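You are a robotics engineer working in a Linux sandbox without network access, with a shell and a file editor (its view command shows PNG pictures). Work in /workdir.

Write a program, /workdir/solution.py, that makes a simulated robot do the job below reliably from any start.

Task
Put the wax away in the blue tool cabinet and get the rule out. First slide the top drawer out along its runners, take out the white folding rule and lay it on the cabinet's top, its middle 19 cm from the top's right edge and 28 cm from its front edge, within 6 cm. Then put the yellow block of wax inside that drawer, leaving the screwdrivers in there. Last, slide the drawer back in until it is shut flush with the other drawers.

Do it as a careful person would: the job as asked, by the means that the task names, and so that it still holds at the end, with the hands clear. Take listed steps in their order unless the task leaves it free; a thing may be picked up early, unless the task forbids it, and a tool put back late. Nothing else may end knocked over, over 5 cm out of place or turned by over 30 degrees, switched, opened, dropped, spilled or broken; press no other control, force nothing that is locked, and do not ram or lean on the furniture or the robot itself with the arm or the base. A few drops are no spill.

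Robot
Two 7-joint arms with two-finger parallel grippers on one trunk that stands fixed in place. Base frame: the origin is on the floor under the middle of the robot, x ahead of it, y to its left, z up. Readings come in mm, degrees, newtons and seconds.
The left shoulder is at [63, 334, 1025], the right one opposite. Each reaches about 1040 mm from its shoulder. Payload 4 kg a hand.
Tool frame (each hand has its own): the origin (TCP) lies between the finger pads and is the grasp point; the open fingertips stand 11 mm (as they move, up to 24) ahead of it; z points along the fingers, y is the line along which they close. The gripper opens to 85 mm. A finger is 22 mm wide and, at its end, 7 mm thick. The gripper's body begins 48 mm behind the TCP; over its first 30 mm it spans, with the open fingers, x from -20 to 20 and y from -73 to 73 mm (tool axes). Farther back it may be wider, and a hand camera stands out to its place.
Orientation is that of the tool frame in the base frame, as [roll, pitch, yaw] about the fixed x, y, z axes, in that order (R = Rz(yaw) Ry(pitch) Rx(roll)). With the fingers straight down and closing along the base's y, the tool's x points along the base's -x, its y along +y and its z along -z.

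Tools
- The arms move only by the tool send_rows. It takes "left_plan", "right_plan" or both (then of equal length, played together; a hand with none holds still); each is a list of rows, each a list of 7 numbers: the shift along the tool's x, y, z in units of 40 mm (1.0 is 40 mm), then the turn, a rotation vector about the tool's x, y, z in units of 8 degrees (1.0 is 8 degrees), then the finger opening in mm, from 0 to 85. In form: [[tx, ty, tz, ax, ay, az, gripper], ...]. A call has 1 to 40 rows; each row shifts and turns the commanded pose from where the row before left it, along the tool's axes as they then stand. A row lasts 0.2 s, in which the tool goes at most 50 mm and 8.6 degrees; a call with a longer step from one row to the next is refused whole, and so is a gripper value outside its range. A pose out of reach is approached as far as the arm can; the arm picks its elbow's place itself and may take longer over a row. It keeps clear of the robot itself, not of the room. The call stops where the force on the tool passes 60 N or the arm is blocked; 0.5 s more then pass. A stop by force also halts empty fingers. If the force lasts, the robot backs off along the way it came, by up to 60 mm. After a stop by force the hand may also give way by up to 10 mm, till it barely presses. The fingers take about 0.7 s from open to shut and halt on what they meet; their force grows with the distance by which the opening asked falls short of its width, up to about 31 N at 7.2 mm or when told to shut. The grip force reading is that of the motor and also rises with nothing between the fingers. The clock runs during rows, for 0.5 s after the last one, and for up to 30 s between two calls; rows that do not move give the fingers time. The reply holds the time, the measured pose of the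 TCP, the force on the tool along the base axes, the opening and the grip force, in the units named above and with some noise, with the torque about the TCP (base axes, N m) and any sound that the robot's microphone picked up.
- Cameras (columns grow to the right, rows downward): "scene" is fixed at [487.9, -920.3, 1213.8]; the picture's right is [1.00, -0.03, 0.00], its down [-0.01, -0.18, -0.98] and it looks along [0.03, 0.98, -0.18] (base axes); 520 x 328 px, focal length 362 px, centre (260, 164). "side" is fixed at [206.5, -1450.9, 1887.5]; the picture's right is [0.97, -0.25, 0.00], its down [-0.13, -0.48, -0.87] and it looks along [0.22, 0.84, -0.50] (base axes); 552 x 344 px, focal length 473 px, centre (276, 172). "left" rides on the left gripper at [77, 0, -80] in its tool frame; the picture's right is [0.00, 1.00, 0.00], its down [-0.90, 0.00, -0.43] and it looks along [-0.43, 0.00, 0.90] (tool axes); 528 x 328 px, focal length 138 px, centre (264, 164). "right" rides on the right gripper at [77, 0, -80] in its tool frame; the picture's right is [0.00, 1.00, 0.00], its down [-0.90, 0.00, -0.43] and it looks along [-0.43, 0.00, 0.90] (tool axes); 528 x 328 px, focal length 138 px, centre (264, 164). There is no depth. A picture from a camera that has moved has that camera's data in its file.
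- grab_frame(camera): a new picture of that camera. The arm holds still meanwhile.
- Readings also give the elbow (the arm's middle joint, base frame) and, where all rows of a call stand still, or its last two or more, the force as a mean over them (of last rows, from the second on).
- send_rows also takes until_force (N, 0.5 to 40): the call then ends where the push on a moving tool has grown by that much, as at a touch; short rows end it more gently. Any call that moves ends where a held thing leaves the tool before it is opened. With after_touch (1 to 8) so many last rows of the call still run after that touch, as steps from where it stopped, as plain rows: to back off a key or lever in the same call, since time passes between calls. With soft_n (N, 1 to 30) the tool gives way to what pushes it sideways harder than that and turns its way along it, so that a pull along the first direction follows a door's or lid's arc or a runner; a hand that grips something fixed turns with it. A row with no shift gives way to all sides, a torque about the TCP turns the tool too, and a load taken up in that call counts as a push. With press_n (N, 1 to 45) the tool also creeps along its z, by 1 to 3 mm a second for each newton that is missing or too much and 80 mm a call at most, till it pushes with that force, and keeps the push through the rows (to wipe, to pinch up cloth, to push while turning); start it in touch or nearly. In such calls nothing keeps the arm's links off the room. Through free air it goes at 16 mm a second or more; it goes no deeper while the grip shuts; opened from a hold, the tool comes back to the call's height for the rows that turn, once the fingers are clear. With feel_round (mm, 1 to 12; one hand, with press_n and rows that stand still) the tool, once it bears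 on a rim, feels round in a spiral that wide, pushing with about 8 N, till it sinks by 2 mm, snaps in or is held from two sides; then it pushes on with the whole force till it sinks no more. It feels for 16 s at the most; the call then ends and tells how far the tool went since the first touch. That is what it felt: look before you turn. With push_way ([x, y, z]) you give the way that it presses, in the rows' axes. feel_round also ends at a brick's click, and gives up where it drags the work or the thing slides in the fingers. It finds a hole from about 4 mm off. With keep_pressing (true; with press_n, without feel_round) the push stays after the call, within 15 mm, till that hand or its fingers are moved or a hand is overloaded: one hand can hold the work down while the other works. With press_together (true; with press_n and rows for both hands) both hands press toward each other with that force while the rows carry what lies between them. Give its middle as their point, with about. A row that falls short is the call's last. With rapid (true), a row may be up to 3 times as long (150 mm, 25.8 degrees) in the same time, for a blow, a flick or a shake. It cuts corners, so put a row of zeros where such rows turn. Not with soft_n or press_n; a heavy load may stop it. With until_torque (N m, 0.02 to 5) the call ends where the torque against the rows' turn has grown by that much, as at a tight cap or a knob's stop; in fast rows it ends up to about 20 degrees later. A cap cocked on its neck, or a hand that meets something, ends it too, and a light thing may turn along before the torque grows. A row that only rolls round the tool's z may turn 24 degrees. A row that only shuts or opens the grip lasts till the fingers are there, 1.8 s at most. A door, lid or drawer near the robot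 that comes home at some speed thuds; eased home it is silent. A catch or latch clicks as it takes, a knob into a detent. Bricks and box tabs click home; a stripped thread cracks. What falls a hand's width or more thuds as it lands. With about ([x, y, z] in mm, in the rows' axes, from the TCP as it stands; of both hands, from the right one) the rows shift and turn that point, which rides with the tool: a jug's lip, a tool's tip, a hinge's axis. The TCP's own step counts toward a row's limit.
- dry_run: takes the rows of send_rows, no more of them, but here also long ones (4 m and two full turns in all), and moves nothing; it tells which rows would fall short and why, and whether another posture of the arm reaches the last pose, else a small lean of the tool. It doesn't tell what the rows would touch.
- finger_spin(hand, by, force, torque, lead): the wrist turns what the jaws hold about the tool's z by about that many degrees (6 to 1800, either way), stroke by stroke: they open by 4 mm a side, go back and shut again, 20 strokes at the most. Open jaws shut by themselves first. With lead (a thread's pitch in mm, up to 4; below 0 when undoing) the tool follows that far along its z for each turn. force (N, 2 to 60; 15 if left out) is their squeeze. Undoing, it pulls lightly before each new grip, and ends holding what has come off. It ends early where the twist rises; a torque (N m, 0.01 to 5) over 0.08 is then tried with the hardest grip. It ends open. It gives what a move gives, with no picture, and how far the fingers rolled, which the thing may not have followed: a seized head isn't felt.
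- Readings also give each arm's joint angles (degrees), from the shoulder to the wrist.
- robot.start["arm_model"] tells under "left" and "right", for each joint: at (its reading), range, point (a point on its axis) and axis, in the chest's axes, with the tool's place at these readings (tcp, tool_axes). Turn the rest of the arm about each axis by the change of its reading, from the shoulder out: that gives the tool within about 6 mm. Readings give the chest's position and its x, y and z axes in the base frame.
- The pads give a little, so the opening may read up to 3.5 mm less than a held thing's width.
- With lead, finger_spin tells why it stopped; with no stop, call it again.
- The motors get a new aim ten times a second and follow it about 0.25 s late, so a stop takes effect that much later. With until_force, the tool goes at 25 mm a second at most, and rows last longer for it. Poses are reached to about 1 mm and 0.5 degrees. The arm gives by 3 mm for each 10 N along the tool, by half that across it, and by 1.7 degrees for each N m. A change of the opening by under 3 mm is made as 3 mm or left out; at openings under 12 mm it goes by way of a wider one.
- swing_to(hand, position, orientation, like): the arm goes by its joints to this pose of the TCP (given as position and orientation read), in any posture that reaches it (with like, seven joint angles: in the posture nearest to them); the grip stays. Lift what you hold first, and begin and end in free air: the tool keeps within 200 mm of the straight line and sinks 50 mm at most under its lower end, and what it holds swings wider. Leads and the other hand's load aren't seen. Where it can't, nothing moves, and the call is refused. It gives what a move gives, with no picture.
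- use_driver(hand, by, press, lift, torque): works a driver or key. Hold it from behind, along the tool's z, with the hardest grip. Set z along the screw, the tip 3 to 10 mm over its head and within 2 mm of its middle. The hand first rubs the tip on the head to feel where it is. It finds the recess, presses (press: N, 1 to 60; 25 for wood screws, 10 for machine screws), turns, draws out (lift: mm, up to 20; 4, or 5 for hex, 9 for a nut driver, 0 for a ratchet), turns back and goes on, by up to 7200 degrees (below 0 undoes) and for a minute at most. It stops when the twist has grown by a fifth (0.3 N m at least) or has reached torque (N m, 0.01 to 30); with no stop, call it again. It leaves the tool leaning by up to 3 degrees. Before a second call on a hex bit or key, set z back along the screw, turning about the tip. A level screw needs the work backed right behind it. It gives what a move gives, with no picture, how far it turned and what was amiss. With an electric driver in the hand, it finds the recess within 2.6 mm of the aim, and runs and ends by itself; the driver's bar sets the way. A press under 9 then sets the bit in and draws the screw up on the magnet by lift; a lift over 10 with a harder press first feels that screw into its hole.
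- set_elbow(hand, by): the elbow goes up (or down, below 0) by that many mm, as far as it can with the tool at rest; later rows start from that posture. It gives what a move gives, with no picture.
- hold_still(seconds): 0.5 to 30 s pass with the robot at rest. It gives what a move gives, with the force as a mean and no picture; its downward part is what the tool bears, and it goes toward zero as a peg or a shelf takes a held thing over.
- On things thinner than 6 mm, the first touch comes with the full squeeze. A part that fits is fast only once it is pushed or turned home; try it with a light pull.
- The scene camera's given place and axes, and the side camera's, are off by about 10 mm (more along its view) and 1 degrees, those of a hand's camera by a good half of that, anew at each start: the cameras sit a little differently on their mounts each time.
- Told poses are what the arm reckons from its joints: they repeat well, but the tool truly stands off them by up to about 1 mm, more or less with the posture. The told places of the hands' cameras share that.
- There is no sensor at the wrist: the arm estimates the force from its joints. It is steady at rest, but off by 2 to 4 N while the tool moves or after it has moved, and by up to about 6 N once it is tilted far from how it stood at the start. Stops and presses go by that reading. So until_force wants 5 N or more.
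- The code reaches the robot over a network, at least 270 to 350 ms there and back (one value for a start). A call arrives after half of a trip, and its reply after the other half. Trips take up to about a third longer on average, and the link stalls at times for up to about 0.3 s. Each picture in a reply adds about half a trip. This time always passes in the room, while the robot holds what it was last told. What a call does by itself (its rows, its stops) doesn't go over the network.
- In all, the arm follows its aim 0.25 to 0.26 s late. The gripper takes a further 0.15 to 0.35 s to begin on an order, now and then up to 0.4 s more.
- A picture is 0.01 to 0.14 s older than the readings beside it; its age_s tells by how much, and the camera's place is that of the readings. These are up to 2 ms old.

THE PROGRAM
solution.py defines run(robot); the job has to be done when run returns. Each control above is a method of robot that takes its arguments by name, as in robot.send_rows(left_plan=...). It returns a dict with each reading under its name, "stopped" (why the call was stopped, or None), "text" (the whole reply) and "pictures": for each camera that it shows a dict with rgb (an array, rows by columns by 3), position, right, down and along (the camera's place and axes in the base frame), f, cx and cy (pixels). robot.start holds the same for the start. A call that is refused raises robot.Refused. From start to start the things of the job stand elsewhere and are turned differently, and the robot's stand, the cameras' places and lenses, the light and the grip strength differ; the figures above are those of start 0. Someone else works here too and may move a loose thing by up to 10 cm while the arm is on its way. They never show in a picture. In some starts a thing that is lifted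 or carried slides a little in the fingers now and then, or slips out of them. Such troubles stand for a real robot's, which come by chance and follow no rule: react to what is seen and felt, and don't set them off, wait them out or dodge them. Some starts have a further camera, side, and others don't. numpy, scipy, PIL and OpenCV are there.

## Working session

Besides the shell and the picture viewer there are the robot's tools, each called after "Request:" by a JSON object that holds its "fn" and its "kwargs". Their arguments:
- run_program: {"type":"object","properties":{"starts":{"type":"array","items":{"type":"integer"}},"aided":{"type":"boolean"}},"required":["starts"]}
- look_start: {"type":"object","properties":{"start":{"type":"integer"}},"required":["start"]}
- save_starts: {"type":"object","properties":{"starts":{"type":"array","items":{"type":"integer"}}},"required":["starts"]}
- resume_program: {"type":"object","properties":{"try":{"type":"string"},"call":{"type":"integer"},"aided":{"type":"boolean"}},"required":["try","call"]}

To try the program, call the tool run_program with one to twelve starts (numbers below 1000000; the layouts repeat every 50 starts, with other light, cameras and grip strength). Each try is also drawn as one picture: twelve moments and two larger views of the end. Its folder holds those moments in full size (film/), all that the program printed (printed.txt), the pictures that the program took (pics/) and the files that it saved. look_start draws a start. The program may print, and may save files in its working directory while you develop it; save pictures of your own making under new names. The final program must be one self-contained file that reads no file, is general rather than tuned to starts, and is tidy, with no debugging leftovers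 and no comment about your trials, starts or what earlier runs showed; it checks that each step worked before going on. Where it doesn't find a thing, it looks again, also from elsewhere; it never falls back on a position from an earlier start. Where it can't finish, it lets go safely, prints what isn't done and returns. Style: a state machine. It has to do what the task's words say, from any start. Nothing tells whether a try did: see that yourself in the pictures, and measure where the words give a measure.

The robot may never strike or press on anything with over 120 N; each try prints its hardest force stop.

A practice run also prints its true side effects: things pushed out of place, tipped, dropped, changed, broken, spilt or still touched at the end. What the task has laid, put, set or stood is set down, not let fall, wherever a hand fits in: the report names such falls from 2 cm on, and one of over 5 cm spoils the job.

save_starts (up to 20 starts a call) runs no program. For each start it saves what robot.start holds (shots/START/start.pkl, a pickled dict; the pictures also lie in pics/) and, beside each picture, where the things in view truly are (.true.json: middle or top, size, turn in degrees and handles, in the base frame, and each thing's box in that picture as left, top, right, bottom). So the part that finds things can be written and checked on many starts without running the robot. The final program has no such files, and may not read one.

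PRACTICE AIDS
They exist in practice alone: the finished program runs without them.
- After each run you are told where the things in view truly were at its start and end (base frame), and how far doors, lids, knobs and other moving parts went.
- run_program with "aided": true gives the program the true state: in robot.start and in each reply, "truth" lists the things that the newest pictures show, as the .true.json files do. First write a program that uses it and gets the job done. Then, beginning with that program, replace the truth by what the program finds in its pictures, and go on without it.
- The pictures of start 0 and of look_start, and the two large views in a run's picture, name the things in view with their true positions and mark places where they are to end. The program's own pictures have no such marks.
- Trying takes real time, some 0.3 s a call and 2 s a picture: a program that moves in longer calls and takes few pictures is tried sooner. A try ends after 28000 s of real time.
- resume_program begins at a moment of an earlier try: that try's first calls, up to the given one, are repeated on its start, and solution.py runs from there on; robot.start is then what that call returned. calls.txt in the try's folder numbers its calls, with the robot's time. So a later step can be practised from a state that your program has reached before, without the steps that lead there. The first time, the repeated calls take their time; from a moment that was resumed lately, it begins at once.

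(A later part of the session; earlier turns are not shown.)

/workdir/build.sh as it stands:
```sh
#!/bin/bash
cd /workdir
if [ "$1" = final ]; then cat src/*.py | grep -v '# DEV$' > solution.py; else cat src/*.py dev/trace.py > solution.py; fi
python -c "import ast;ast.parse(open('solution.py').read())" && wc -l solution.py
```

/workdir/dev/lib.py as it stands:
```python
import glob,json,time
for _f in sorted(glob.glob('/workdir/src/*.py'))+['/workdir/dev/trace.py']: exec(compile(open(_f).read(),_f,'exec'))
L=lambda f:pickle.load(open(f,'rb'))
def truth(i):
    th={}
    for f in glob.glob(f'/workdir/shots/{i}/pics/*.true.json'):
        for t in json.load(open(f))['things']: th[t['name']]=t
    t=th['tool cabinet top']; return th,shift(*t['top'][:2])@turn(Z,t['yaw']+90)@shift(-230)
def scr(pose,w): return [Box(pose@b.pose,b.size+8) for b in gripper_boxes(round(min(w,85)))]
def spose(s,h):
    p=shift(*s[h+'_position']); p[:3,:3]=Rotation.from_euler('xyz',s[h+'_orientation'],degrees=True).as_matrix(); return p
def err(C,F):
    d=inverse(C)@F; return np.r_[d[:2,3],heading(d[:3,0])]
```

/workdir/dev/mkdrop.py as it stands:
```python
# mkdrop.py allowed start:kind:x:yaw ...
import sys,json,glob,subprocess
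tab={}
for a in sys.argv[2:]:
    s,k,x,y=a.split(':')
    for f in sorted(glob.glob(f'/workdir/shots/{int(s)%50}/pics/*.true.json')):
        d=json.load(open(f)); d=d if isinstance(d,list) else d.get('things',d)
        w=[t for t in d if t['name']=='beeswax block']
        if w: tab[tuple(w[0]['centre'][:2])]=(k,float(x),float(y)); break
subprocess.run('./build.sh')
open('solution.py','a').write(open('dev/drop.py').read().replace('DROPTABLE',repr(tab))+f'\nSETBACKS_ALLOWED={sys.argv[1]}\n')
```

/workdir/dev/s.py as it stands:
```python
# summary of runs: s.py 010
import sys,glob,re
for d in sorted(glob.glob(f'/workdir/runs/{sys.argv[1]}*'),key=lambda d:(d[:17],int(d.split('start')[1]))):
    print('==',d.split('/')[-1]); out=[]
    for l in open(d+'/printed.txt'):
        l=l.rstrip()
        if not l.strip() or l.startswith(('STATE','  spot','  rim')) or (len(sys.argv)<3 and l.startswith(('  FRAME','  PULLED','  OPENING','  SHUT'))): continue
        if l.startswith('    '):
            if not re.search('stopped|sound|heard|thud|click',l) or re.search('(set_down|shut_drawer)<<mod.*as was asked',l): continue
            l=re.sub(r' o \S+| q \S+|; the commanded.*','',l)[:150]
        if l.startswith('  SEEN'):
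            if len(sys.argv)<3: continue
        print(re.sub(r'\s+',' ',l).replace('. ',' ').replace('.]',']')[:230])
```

```bash
cd /workdir && python dev/s.py 018_start6 v | tail -12;  python dev/s.py 018_start13 v | tail -14; python dev/s.py 018_start10 v | head -20; grep -n 'DROP' runs/018_start1/printed.txt runs/018_start10/printed.txt
```

```text
 SEEN #15 rule [ 283 -150 977] yaw 60 m0.98 err [ 1 -1 0] 0 wax [ 108 -219 971] yaw 47 m0.87 err [ 2 -3 0] -4 clutter 444 152
 PLAN r c0/g0 o76 r577 l(-0,-0) roll25 aside0
 SEEN #16 wax [ 109 -216 971] yaw 51 m0.96 err [ 2 -0 0] -0 clutter 444 152
 SEEN #17 wax [ 109 -216 971] yaw 51 m0.97 err [ 2 -0 0] -0 clutter 444 152
 PLAN r c0/g0 o45 r436 l(-0,-0) roll26 aside0
 257.6 r set_down 345,0,827 F -1,-1,2 w 31.9 stopped in row 16 (right hand): the force on the tool changed by as much as was asked
 SEEN #18 wax [-143 -102 810] yaw 74 m0.97 err [ 2 -0 0] -1 clutter 444 151
 SEEN #19 rule [ 283 -150 977] yaw 60 m0.98 err [ 1 -1 0] -0 wax [-145 -102 810] yaw 74 m0.94 err [-0 -1 0] -1 clutter 453 151
 308.8 r shut_drawer 443,99,926 F -1,-3,0 w 0.0 heard: click stopped in row 19 (right hand): the force on the tool changed by as much as was asked
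 SHUT 0.18798465627713767
 OPENING -1.0 0.18798465627711541
The job is done.
 SEEN #12 rule [-53 -30 816] yaw 133 m0.97 err [-2 -1 0] 0 wax [ 75 -292 971] yaw 72 m0.93 err [-1 -3 0] 2 clutter 610 83
 SEEN #13 rule [-54 -30 816] yaw 133 m0.97 err [-2 -1 0] 0 clutter 610 83
 PLAN r c2/g4 o30 r755 l(-31,-25) roll-52 aside0
 223.8 r set_down 762,-48,990 F 1,0,0 w 16.8 stopped in row 16 (right hand): the force on the tool changed by as much as was asked
 SEEN #14 rule [ 280 -152 977] yaw 150 m0.98 err [-1 -2 0] 0 clutter 610 83
 SEEN #15 rule [ 281 -152 977] yaw 150 m0.98 err [-0 -1 0] -0 clutter 531 83
 SEEN #16 wax [ 77 -292 971] yaw 77 m0.86 err [ 0 -3 0] 7 clutter 531 85
 PLAN r c1/g1 o76 r523 l(-9,5) roll-119 aside0
 SEEN #17 wax [ 74 -291 971] yaw 70 m0.97 err [-2 -2 0] -0 clutter 531 85
 SEEN #18 wax [ 74 -290 971] yaw 69 m0.98 err [-2 -1 0] -1 clutter 531 85
 PLAN r c0/g1 o45 r435 l(-8,6) roll-124 aside0
 277.5 r _drop_run<ease 343,-1,907 F 1,0,0 w 0.0 heard: thud stopped in row 24 (right hand): the held thing left the tool
SET_DOWN: stopped in row 24 (right hand): the held thing left the tool; the commanded pose is now the measured one
Not done: the wax isn't in the drawer; the drawer hasn't been shut.
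== 018_start10
 FRAME [717.4 99.1] 0.17 true ([718.0, 100.0, 960.0], 0.0)
 SEEN #6 wax [ 52 -60 971] yaw 118 m0.98 err [-1 -0 0] 1 clutter 481 0
 PULLED 100.0 99.49968263928909
 OPENING 98.0 99.49968263928909
 PULLED 315.0 313.9641243019083
 SEEN #8 rule [-168 -25 816] yaw 68 m0.89 err [ 0 -2 0] 1 wax [ 53 -57 971] yaw 117 m0.89 err [-1 3 0] 0 clutter 481 66
 PLAN l c7/g4 o61 r362 l(-37,-15) roll-68 aside0
 SEEN #9 rule [-171 -24 816] yaw 67 m0.76 err [-2 -1 0] -0 wax [ 49 -57 971] yaw 119 m0.89 err [-4 2 0] 2 clutter 481 132
 SEEN #10 rule [-169 -22 816] yaw 67 m0.93 err [-1 1 0] 0 clutter 481 132
 PLAN l c6/g4 o30 r797 l(-21,-34) roll-32 aside0
SET_DOWN: the left arm fell short
 PLAN l c8/g4 o30 r797 l(-21,-34) roll-32 aside0
 165.8 l set_down 764,-44,990 F -2,4,2 w 16.8 stopped in row 16 (left hand): the force on the tool changed by as much as was asked
 SEEN #11 rule [ 280 -149 977] yaw 120 m0.96 err [-2 1 0] 0 clutter 481 132
 SEEN #12 rule [ 279 -150 977] yaw 120 m0.97 err [-2 0 0] 0 wax [ 51 -60 971] yaw 117 m0.93 err [-2 -0 0] -0 clutter 443 132
 PLAN l c29/g10 o85 r561 l(-8,5) roll-122 aside0
 SEEN #13 wax [ 52 -60 971] yaw 117 m0.97 err [-1 -0 0] 0 clutter 439 152
 SEEN #14 wax [ 52 -60 971] yaw 118 m0.96 err [-1 -0 0] 1 clutter 438 151
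 PLAN l c0/g10 o73 r437 l(-9,4) roll-116 aside0
```

```bash
cd /workdir && python dev/mkdrop.py 4 3:rule:-8:0 5:rule:-22:0 13:rule:-14:10 6:rule:12:20 9:rule:-5:-25 11:rule:-3:45 2:rule:30:0 7:wax:4:80 8:rule:4:85 14:wax:10:10
```

```text
1532 solution.py
```

Request:
{"fn": "run_program", "kwargs": {"starts": [3,5,13,6,9,11,2,7,8,14], "aided": true}}

```text
start 3: the program ran to its end; ended at 350 s after 109 calls; force stops 0; side effects: none; picture: runs/019_start3/film.png
truly, at the start (base frame, mm): top tool cabinet drawer middle [609.0, 200.0, 841.0], slid to 0.0 (shut 0.0, open 375.0); tool cabinet top top [718.0, 200.0, 960.0], turned -90.0 degrees; beeswax block middle [581.0, 24.0, 971.0], turned -76.0 degrees; safety goggles middle [663.0, 300.0, 997.0], turned -75.0 degrees
truly, at the end (base frame, mm): top tool cabinet drawer middle [609.0, 200.0, 841.0], slid to -0.0 (shut 0.0, open 375.0); folding rule middle [773.0, 47.0, 968.0], turned -45.0 degrees; tool cabinet top top [718.0, 200.0, 960.0], turned -90.0 degrees; beeswax block middle [658.0, 99.0, 810.0], turned -90.0 degrees; safety goggles middle [663.0, 300.0, 997.0], turned -75.0 degrees
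truly, parts that move: top tool cabinet drawer slides from 0 (shut) to 375 (open) mm: 0 at the start, 0 to 313.6 on the way, -0 at the end; second tool cabinet drawer slides from 0 (shut) to 375 (open) mm: 0 at the start, 0 to 0 on the way, 0 at the end; third tool cabinet drawer slides from 0 (shut) to 375 (open) mm: 0 at the start, 0 to 0 on the way, 0 at the end

start 5: the program ran to its end; ended at 202 s after 60 calls; force stops 0; side effects: folding rule was dropped, not set down; picture: runs/019_start5/film.png
truly, at the start (base frame, mm): top tool cabinet drawer middle [609.0, 200.0, 841.0], slid to 0.0 (shut 0.0, open 375.0); tool cabinet top top [718.0, 200.0, 960.0], turned -90.0 degrees; beeswax block middle [555.0, 153.0, 971.0], turned -134.0 degrees; safety goggles middle [699.0, 355.0, 997.0], turned -75.0 degrees
truly, at the end (base frame, mm): top tool cabinet drawer middle [296.0, 200.0, 841.0], slid to 312.7 (shut 0.0, open 375.0); folding rule middle [335.0, -81.0, 807.0], turned 0.0 degrees; tool cabinet top top [718.0, 200.0, 960.0], turned -90.0 degrees; beeswax block middle [555.0, 153.0, 971.0], turned -134.0 degrees; top tool cabinet drawer inside top [396.0, 200.0, 799.0], turned -90.0 degrees; safety goggles middle [699.0, 355.0, 997.0], turned -75.0 degrees; flat screwdriver middle [479.0, 299.0, 814.0], turned -95.0 degrees; second tool cabinet drawer middle [609.0, 200.0, 694.0], slid to 0.0 (shut 0.0, open 375.0)
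truly, parts that move: top tool cabinet drawer slides from 0 (shut) to 375 (open) mm: 0 at the start, 0 to 312.7 on the way, 312.7 at the end; second tool cabinet drawer slides from 0 (shut) to 375 (open) mm: 0 at the start, 0 to 0 on the way, 0 at the end; third tool cabinet drawer slides from 0 (shut) to 375 (open) mm: 0 at the start, 0 to 0 on the way, 0 at the end

start 13: the program ran to its end; ended at 353 s after 106 calls; force stops 0; side effects: folding rule was dropped, not set down; picture: runs/019_start13/film.png
truly, at the start (base frame, mm): top tool cabinet drawer middle [609.0, 100.0, 841.0], slid to 0.0 (shut 0.0, open 375.0); tool cabinet top top [718.0, 100.0, 960.0], turned -90.0 degrees; beeswax block middle [564.0, -191.0, 971.0], turned -110.0 degrees; safety goggles middle [699.0, 291.0, 997.0], turned -75.0 degrees
truly, at the end (base frame, mm): top tool cabinet drawer middle [609.0, 100.0, 841.0], slid to -0.0 (shut 0.0, open 375.0); folding rule middle [771.0, -54.0, 968.0], turned -15.0 degrees; tool cabinet top top [718.0, 100.0, 960.0], turned -90.0 degrees; beeswax block middle [657.0, -1.0, 810.0], turned -75.0 degrees; safety goggles middle [699.0, 291.0, 997.0], turned -75.0 degrees
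truly, parts that move: top tool cabinet drawer slides from 0 (shut) to 375 (open) mm: 0 at the start, 0 to 314.5 on the way, -0 at the end; second tool cabinet drawer slides from 0 (shut) to 375 (open) mm: 0 at the start, 0 to 0 on the way, 0 at the end; third tool cabinet drawer slides from 0 (shut) to 375 (open) mm: 0 at the start, 0 to 0 on the way, 0 at the end

start 6: the program ran to its end; ended at 350 s after 106 calls; force stops 0; side effects: none; picture: runs/019_start6/film.png
truly, at the start (base frame, mm): top tool cabinet drawer middle [609.0, 100.0, 841.0], slid to 0.0 (shut 0.0, open 375.0); tool cabinet top top [718.0, 100.0, 960.0], turned -90.0 degrees; beeswax block middle [596.0, -116.0, 971.0], turned -129.0 degrees
truly, at the end (base frame, mm): top tool cabinet drawer middle [609.0, 100.0, 841.0], slid to -0.0 (shut 0.0, open 375.0); folding rule middle [773.0, -53.0, 968.0], turned -45.0 degrees; tool cabinet top top [718.0, 100.0, 960.0], turned -90.0 degrees; beeswax block middle [655.0, -1.0, 810.0], turned -105.0 degrees
truly, parts that move: top tool cabinet drawer slides from 0 (shut) to 375 (open) mm: 0 at the start, 0 to 307.8 on the way, -0 at the end; second tool cabinet drawer slides from 0 (shut) to 375 (open) mm: 0 at the start, 0 to 0 on the way, 0 at the end; third tool cabinet drawer slides from 0 (shut) to 375 (open) mm: 0 at the start, 0 to 0 on the way, 0 at the end

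start 9: the program ran to its end; ended at 294 s after 85 calls; force stops 0; side effects: none; picture: runs/019_start9/film.png
truly, at the start (base frame, mm): top tool cabinet drawer middle [609.0, 150.0, 841.0], slid to 0.0 (shut 0.0, open 375.0); tool cabinet top top [718.0, 150.0, 960.0], turned -90.0 degrees; beeswax block middle [610.0, 93.0, 971.0], turned -2.0 degrees
truly, at the end (base frame, mm): top tool cabinet drawer middle [609.0, 150.0, 841.0], slid to -0.0 (shut 0.0, open 375.0); folding rule middle [770.0, 0.0, 977.0], turned -135.0 degrees; tool cabinet top top [718.0, 150.0, 960.0], turned -90.0 degrees; beeswax block middle [662.0, 47.0, 810.0], turned -30.0 degrees; safety goggles middle [699.0, 292.0, 997.0], turned -75.0 degrees
truly, parts that move: top tool cabinet drawer slides from 0 (shut) to 375 (open) mm: 0 at the start, 0 to 316.8 on the way, -0 at the end; second tool cabinet drawer slides from 0 (shut) to 375 (open) mm: 0 at the start, 0 to 0 on the way, 0 at the end; third tool cabinet drawer slides from 0 (shut) to 375 (open) mm: 0 at the start, 0 to 0 on the way, 0 at the end

start 11: the program ran to its end; ended at 343 s after 104 calls; force stops 0; side effects: none; picture: runs/019_start11/film.png
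truly, at the start (base frame, mm): top tool cabinet drawer middle [609.0, 200.0, 841.0], slid to 0.0 (shut 0.0, open 375.0); tool cabinet top top [718.0, 200.0, 960.0], turned -90.0 degrees; beeswax block middle [609.0, 125.0, 971.0], turned -86.0 degrees; safety goggles middle [602.0, 300.0, 997.0], turned -75.0 degrees
truly, at the end (base frame, mm): top tool cabinet drawer middle [609.0, 200.0, 841.0], slid to -0.0 (shut 0.0, open 375.0); folding rule middle [770.0, 43.0, 968.0], turned 120.0 degrees; tool cabinet top top [718.0, 200.0, 960.0], turned -90.0 degrees; beeswax block middle [657.0, 98.0, 810.0], turned -105.0 degrees; safety goggles middle [602.0, 300.0, 997.0], turned -75.0 degrees
truly, parts that move: top tool cabinet drawer slides from 0 (shut) to 375 (open) mm: 0 at the start, 0 to 311.8 on the way, -0 at the end; second tool cabinet drawer slides from 0 (shut) to 375 (open) mm: 0 at the start, 0 to 0 on the way, 0 at the end; third tool cabinet drawer slides from 0 (shut) to 375 (open) mm: 0 at the start, 0 to 0 on the way, 0 at the end

start 2: the program ran to its end; ended at 356 s after 107 calls; force stops 0; side effects: none; picture: runs/019_start2/film.png
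truly, at the start (base frame, mm): top tool cabinet drawer middle [609.0, 150.0, 841.0], slid to 0.0 (shut 0.0, open 375.0); tool cabinet top top [718.0, 150.0, 960.0], turned -90.0 degrees; beeswax block middle [718.0, 168.0, 971.0], turned -82.0 degrees; safety goggles middle [699.0, 351.0, 997.0], turned -75.0 degrees
truly, at the end (base frame, mm): top tool cabinet drawer middle [609.0, 150.0, 841.0], slid to -0.0 (shut 0.0, open 375.0); folding rule middle [773.0, 1.0, 977.0], turned -150.0 degrees; tool cabinet top top [718.0, 150.0, 960.0], turned -90.0 degrees; beeswax block middle [660.0, 48.0, 810.0], turned -60.0 degrees; safety goggles middle [699.0, 351.0, 997.0], turned -75.0 degrees
truly, parts that move: top tool cabinet drawer slides from 0 (shut) to 375 (open) mm: 0 at the start, 0 to 315 on the way, -0 at the end; second tool cabinet drawer slides from 0 (shut) to 375 (open) mm: 0 at the start, 0 to 0 on the way, 0 at the end; third tool cabinet drawer slides from 0 (shut) to 375 (open) mm: 0 at the start, 0 to 0 on the way, 0 at the end

start 7: the program ran to its end; ended at 325 s after 109 calls; force stops 0; side effects: beeswax block was let fall 4 cm into its place; picture: runs/019_start7/film.png
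truly, at the start (base frame, mm): top tool cabinet drawer middle [659.0, 100.0, 841.0], slid to 0.0 (shut 0.0, open 375.0); tool cabinet top top [768.0, 100.0, 960.0], turned -90.0 degrees; beeswax block middle [601.0, -100.0, 971.0], turned 28.0 degrees; safety goggles middle [648.0, 200.0, 997.0], turned -75.0 degrees
truly, at the end (base frame, mm): top tool cabinet drawer middle [342.0, 100.0, 841.0], slid to 316.6 (shut 0.0, open 375.0); folding rule middle [820.0, -52.0, 977.0], turned 150.0 degrees; tool cabinet top top [768.0, 100.0, 960.0], turned -90.0 degrees; beeswax block middle [543.0, -60.0, 981.0], turned 80.0 degrees; top tool cabinet drawer inside top [442.0, 100.0, 799.0], turned -90.0 degrees; stubby screwdriver middle [305.0, 289.0, 815.0], turned -65.0 degrees; safety goggles middle [648.0, 200.0, 997.0], turned -75.0 degrees
truly, parts that move: top tool cabinet drawer slides from 0 (shut) to 375 (open) mm: 0 at the start, 0 to 316.6 on the way, 316.6 at the end; second tool cabinet drawer slides from 0 (shut) to 375 (open) mm: 0 at the start, 0 to 0 on the way, 0 at the end; third tool cabinet drawer slides from 0 (shut) to 375 (open) mm: 0 at the start, 0 to 0 on the way, 0 at the end

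start 8: the program ran to its end; ended at 363 s after 104 calls; force stops 0; side effects: none; picture: runs/019_start8/film.png
truly, at the start (base frame, mm): top tool cabinet drawer middle [609.0, 200.0, 841.0], slid to 0.0 (shut 0.0, open 375.0); tool cabinet top top [718.0, 200.0, 960.0], turned -90.0 degrees; beeswax block middle [588.0, -31.0, 971.0], turned 42.0 degrees; safety goggles middle [699.0, 389.0, 997.0], turned -75.0 degrees
truly, at the end (base frame, mm): top tool cabinet drawer middle [609.0, 200.0, 841.0], slid to -0.0 (shut 0.0, open 375.0); folding rule middle [768.0, 49.0, 977.0], turned -45.0 degrees; tool cabinet top top [718.0, 200.0, 960.0], turned -90.0 degrees; beeswax block middle [684.0, 101.0, 810.0], turned 75.0 degrees; safety goggles middle [699.0, 389.0, 997.0], turned -75.0 degrees; stubby screwdriver middle [572.0, 389.0, 815.0], turned -65.0 degrees
truly, parts that move: top tool cabinet drawer slides from 0 (shut) to 375 (open) mm: 0 at the start, 0 to 316.9 on the way, -0 at the end; second tool cabinet drawer slides from 0 (shut) to 375 (open) mm: 0 at the start, 0 to 0 on the way, 0 at the end; third tool cabinet drawer slides from 0 (shut) to 375 (open) mm: 0 at the start, 0 to 0 on the way, 0 at the end

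start 14: the program ran to its end; ended at 282 s after 89 calls; force stops 0; side effects: beeswax block was let fall 3 cm into its place; picture: runs/019_start14/film.png
truly, at the start (base frame, mm): top tool cabinet drawer middle [609.0, 150.0, 841.0], slid to 0.0 (shut 0.0, open 375.0); tool cabinet top top [718.0, 150.0, 960.0], turned -90.0 degrees; beeswax block middle [627.0, 166.0, 971.0], turned 15.0 degrees; safety goggles middle [699.0, 317.0, 997.0], turned -75.0 degrees
truly, at the end (base frame, mm): top tool cabinet drawer middle [296.0, 150.0, 841.0], slid to 312.9 (shut 0.0, open 375.0); folding rule middle [771.0, -2.0, 977.0], turned -180.0 degrees; tool cabinet top top [718.0, 150.0, 960.0], turned -90.0 degrees; beeswax block middle [504.0, 82.0, 979.0], turned 11.0 degrees; top tool cabinet drawer inside top [396.0, 150.0, 799.0], turned -90.0 degrees; stubby screwdriver middle [259.0, 339.0, 815.0], turned -65.0 degrees; safety goggles middle [699.0, 317.0, 997.0], turned -75.0 degrees; flat screwdriver middle [479.0, 249.0, 814.0], turned -95.0 degrees
truly, parts that move: top tool cabinet drawer slides from 0 (shut) to 375 (open) mm: 0 at the start, 0 to 312.9 on the way, 312.9 at the end; second tool cabinet drawer slides from 0 (shut) to 375 (open) mm: 0 at the start, 0 to 0 on the way, 0 at the end; third tool cabinet drawer slides from 0 (shut) to 375 (open) mm: 0 at the start, 0 to 0 on the way, 0 at the end
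```

```bash
cd /workdir && ./build.sh; for s in 5 7 14 13; do python dev/s.py 019_start$s v | grep -v 'FRAME\|PULLED\|OPENING\|SHUT' | sed 's/ clutter.*//' | awk '/^==/{p=0;print} /DROP/{p=1;n=0} p&&n++<16'; done; python dev/s.py 019 v | grep -A3 DROP | grep 'DROP\|SEEN' | cut -c1-100
```

```text
1532 solution.py
== 019_start5
 DROP rule -22.0 0.0
SET_DOWN: dropped on purpose
 SEEN #11 rule [-151 -270 816] yaw 0 m0.83 err [3 9 9] 0
PICK_UP: no hand can get at the rule
 SEEN #12 rule [-151 -270 816] yaw 0 m0.83 err [3 9 9] 0
PICK_UP: no hand can get at the rule
 SEEN #13 rule [-151 -270 816] yaw 0 m0.83 err [3 9 9] 0
PICK_UP: no hand can get at the rule
WITHDRAW: the left arm fell short
WITHDRAW: the left arm fell short
WITHDRAW: the left arm fell short
Not done: the rule isn't in its place on the top; the wax isn't in the drawer; the drawer hasn't been shut.
== 019_start7
 DROP wax 4.0 80.0
SET_DOWN: dropped on purpose
 SEEN #15
 SEEN #16 rule [ 282 -151 977] yaw 150 m0.95 err [-0 1 0] 0
 SEEN #17 rule [ 282 -150 977] yaw 150 m0.97 err [-0 2 0] 0
 SEEN #18
 SEEN #19 rule [ 283 -151 977] yaw 150 m0.98 err [1 1 0] 0
 SEEN #20 wax [ 15 -160 971] yaw 83 m0.97 err [ 11 -1 -10] 3
 PLAN r c3/g0 o76 r562 l(0,0) roll-125 aside0
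 SEEN #21 rule [ 253 -138 977] yaw 151 m0.94 err [-29 14 0] 1
PICK_UP: the wax isn't seen where it was
 SEEN #22 rule [ 253 -135 977] yaw 151 m0.96 err [-29 17 0] 1
 SEEN #23 rule [ 282 -150 977] yaw 150 m0.96 err [-0 2 0] 0
 SEEN #24 wax [ 12 -167 971] yaw 84 m0.67 err [ 8 -8 -10] 4
 PLAN r c3/g0 o76 r556 l(-0,-0) roll56 aside0
 SEEN #25 rule [ 284 -151 977] yaw 150 m0.84 err [3 1 0] 0
== 019_start14
 DROP wax 10.0 10.0
SET_DOWN: dropped on purpose
 SEEN #15 wax [ 20 -64 971] yaw 11 m0.88 err [ 5 2 -8] -0
 SEEN #16 rule [ 282 -152 977] yaw 0 m0.95 err [-1 -1 0] 0 wax [-162 -55 810] yaw 99 m0.95 err [-178 10 -169] 88
 PLAN r c0/g0 o76 r499 l(-0,-0) roll42 aside0
 SEEN #17
PICK_UP: the wax isn't seen where it was
 SEEN #18
 SEEN #19 rule [ 282 -152 977] yaw 1 m0.92 err [-1 -2 0] 1 wax [-143 -83 810] yaw 100 m0.95 err [-159 -19 -169] 89
 PLAN l c0/g0 o76 r391 l(0,-0) roll143 aside0
 SEEN #20
PICK_UP: the wax isn't seen where it was
 SEEN #21
 SEEN #22 rule [ 281 -152 977] yaw 180 m0.95 err [-1 -1 0] -0 wax [-162 -54 810] yaw 97 m0.95 err [-178 10 -169] 86
 PLAN r c0/g0 o76 r499 l(0,0) roll-141 aside0
 SEEN #23
== 019_start13
 DROP rule -14.0 10.0
 163.0 l grip<_drop_run 478,2,1068 F -1,3,1 w 37.2 heard: thud
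SET_DOWN: dropped on purpose
 SEEN #11 rule [-200 35 808] yaw 122 m0.88 [235 34 17] err [ 2 -1 0] -0 wax [ 79 -289 971] yaw 69 m0.91 err [ 3 -0 0] -1
 PLAN r c3/g3 o78 r513 l(26,-16) roll59 aside6
 SEEN #12 rule [-202 36 808] yaw 122 m0.88 [235 34 17] err [ 0 -1 0] 0
 SEEN #13 rule [-200 35 808] yaw 122 m0.89 [235 34 17] err [ 2 -2 0] 0
 PLAN r c4/g3 o47 r755 l(-18,-24) roll-37 aside0
 225.8 r set_down 762,-51,997 F 0,-1,-1 w 34.0 stopped in row 14 (right hand): the force on the tool changed by as much as was asked
 SEEN #14 rule [ 281 -153 968] yaw 165 m0.90 [235 34 17] err [-2 -1 0] -0
 SEEN #15 rule [ 282 -153 968] yaw 165 m0.88 [235 34 17] err [-1 -1 0] 0
 SEEN #16 wax [ 77 -292 971] yaw 78 m0.85 err [ 0 -3 0] 8
 PLAN r c2/g0 o76 r522 l(0,0) roll-117 aside0
 SEEN #17 wax [ 75 -290 971] yaw 70 m0.97 err [-1 -1 0] 0
 SEEN #18 wax [ 75 -290 971] yaw 70 m0.95 err [-2 -1 0] -0
 PLAN r c0/g0 o45 r433 l(0,0) roll-124 aside0
 DROP rule -8.0 0.0
 SEEN #11 rule [-151 -102 816] yaw 38 m0.93 err [14 7 9] 1 wax [ 90 -173 971] yaw 104 m0.96 err [-2 
 DROP rule -22.0 0.0
 SEEN #11 rule [-151 -270 816] yaw 0 m0.83 err [3 9 9] 0 clutter 550 175
 DROP rule 12.0 20.0
 SEEN #11 rule [-130 48 816] yaw 65 m0.96 err [-1 -7 9] -2 wax [ 108 -217 971] yaw 51 m0.92 err [ 1 
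 DROP wax 4.0 80.0
 SEEN #15 clutter 424 168
 SEEN #16 rule [ 282 -151 977] yaw 150 m0.95 err [-0 1 0] 0 clutter 404 168
 DROP rule -3.0 45.0
 SEEN #11 rule [-159 12 816] yaw 60 m0.92 err [ 6 -2 9] -0 clutter 527 94
 DROP rule -14.0 10.0
 SEEN #11 rule [-200 35 808] yaw 122 m0.88 [235 34 17] err [ 2 -1 0] -0 wax [ 79 -289 971] yaw 69 m0
 DROP wax 10.0 10.0
 SEEN #15 wax [ 20 -64 971] yaw 11 m0.88 err [ 5 2 -8] -0 clutter 486 192
 SEEN #16 rule [ 282 -152 977] yaw 0 m0.95 err [-1 -1 0] 0 wax [-162 -55 810] yaw 99 m0.95 err [-178
```

```bash
cd /workdir && cat dev/dbg.py; python dev/dbg.py wax runs/019_start7/shot_15_* runs/019_start7/shot_21_* runs/019_start14/shot_16_* runs/019_start14/shot_17_*; grep -n -A8 'STATE WITHDRAW' runs/019_start5/printed.txt | head -14 | cut -c1-400;  grep -n -B12 'SEEN #11' runs/019_start5/printed.txt | cut -c1-200
```

```text
# dbg.py kind files... : draw the candidates of find_thing
exec(open('dev/lib.py').read())
kind={'rule':RULE,'wax':WAX}[sys.argv[1]]; ims=[]
orig=fit_thing
for f in sys.argv[2:]:
    r=L(f); pic=list(r['pictures'].values())[0]; cab=Cabinet(r['frame']); cab.set_opening(r['opening']); c=[]
    def fit_thing(view,blob,*a):
        t=orig(view,blob,*a); c.append((t,blob,a)); return t
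    v=View(pic,r['mount'],scr(r['pose'],max(r['width'],0))); got=cab.observe(v,[kind])
    c.sort(key=lambda x:-x[0].match); print(f,bool(got),[(round(float(t.match),2),cab.local(t.middle).round().tolist(),a[0],a[2]) for t,b,a in c[:3]])
    im=((pic['rgb'][...,::-1]/255.)**.7*255).astype('u1')
    px=np.moveaxis(np.indices(im.shape[:2])[::-1],0,-1); z=c[0][0].floor.z if c else MAT_Z
    hid=~v.sees(v.on_level(px,z+20)); im[hid]=im[hid]*.7+(0,0,60)
    im=cv2.resize(im,None,fx=1.,fy=1.)
    if c:
        t,b,a=c[0]
        for k in cv2.findContours(np.uint8(b),0,1)[0]: cv2.polylines(im,[np.int32(k*1.)],True,(0,255,0),1)
        cv2.polylines(im,[np.int32(cv2.convexHull(np.float32(v.project(t.corners()).clip(-3e3,3e3)))*1.)],True,(255,0,255),1)
    ims.append(im)
while len(ims)%3: ims.append(ims[0]*0)
cv2.imwrite('view/z.png',np.vstack([np.hstack(ims[k:k+3]) for k in range(0,len(ims),3)]))
runs/019_start7/shot_15_right.pkl False [(0.98, [5.0, -163.0, 971.0], (60, 32, 22), 22), (0.98, [5.0, -163.0, 971.0], (60, 32, 22), 22), (0.95, [5.0, -163.0, 971.0], (60, 32, 22), 22)]
runs/019_start7/shot_21_right.pkl False [(0.98, [2.0, -153.0, 971.0], (60, 32, 22), 22), (0.98, [2.0, -153.0, 971.0], (60, 32, 22), 22), (0.98, [2.0, -153.0, 971.0], (60, 32, 22), 22)]
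runs/019_start14/shot_16_left.pkl True [(0.97, [6.0, -66.0, 971.0], (60, 32, 22), 22), (0.96, [5.0, -66.0, 971.0], (60, 32, 22), 22), (0.96, [5.0, -66.0, 971.0], (60, 32, 22), 22)]
runs/019_start14/shot_17_right.pkl False [(0.71, [24.0, -72.0, 971.0], (60, 32, 22), 22), (0.62, [24.0, -73.0, 971.0], (60, 32, 22), 22), (0.62, [24.0, -73.0, 971.0], (60, 32, 22), 22)]
82:STATE WITHDRAW
83-    199.2 l _drop_run<park 472,-31,1040 o 180,-24,-180 F 1,0,0 w 60.8 q 28,55,-28,27,5,118,133 left hand out of reach, approached as far as the arm can: row 1 (row 1: joint 6 at its end (1 is at the shoulder); short by 24.0 mm and 3.0 degrees)
84-WITHDRAW: the left arm fell short
85:STATE WITHDRAW
86-    200.6 l _drop_run<park 485,4,1070 o 179,-22,-173 F 1,1,1 w 60.8 q 24,51,-26,30,4,117,131 left hand out of reach, approached as far as the arm can: row 2 (row 2: joint 6 at its end (1 is at the shoulder); short by 3.0 mm and 1.0 degrees)
87-WITHDRAW: the left arm fell short
88:STATE WITHDRAW
89-    201.8 l _drop_run<park 491,28,1089 o 179,-21,-169 F 2,0,1 w 60.8 q 21,48,-25,31,3,118,129 left hand out of reach, approached as far as the arm can: row 2 (row 2: joint 6 at its end (1 is at the shoulder); short by 18.0 mm and 2.0 degrees)
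90-WITHDRAW: the left arm fell short
91-Not done: the rule isn't in its place on the top; the wax isn't in the drawer; the drawer hasn't been shut.
92-                                                                                                                                                                                                                                                                                                                                                                                                             
57-    141.7 l grip<pick_up 318,-12,830 o 180,-30,-165 F 1,1,0 w 16.7 q 35,44,-3,93,-23,65,142
58-    151.6 l _drop_run<ease 341,-11,1040 o -180,-30,-166 F 1,1,-1 w 16.7 q 33,32,-2,72,-22,96,132
59-STATE SET_DOWN
60-  PLAN l c6/g3 o30 r757 l(-19,-24) roll-38 aside0
61-    154.5 l _drop_run<set_down 472,-31,1040 o 180,-24,-180 F 1,0,-1 w 16.7 q 28,55,-28,27,6,118,133
62-  DROP rule -22.0 0.0
63-    156.3 l grip<_drop_run 472,-31,1040 o 180,-24,-180 F 1,0,0 w 37.3 q 28,55,-28,27,5,118,133
64-    158.3 l grip<_drop_run 472,-31,1040 o 180,-24,-180 F 1,0,0 w 0.0 q 28,55,-28,27,5,118,133
65-SET_DOWN: dropped on purpose
66-STATE RECOVER
67-    160.2 l grip<clear_hand 472,-31,1040 o 180,-24,-180 F 1,0,0 w 60.8 q 28,55,-28,27,5,118,133
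68-STATE TAKE_STOCK
69:  SEEN #11 rule [-151. -270.  816.] yaw 0 m0.83  err [3. 9. 9.] 0 clutter 550 175
```

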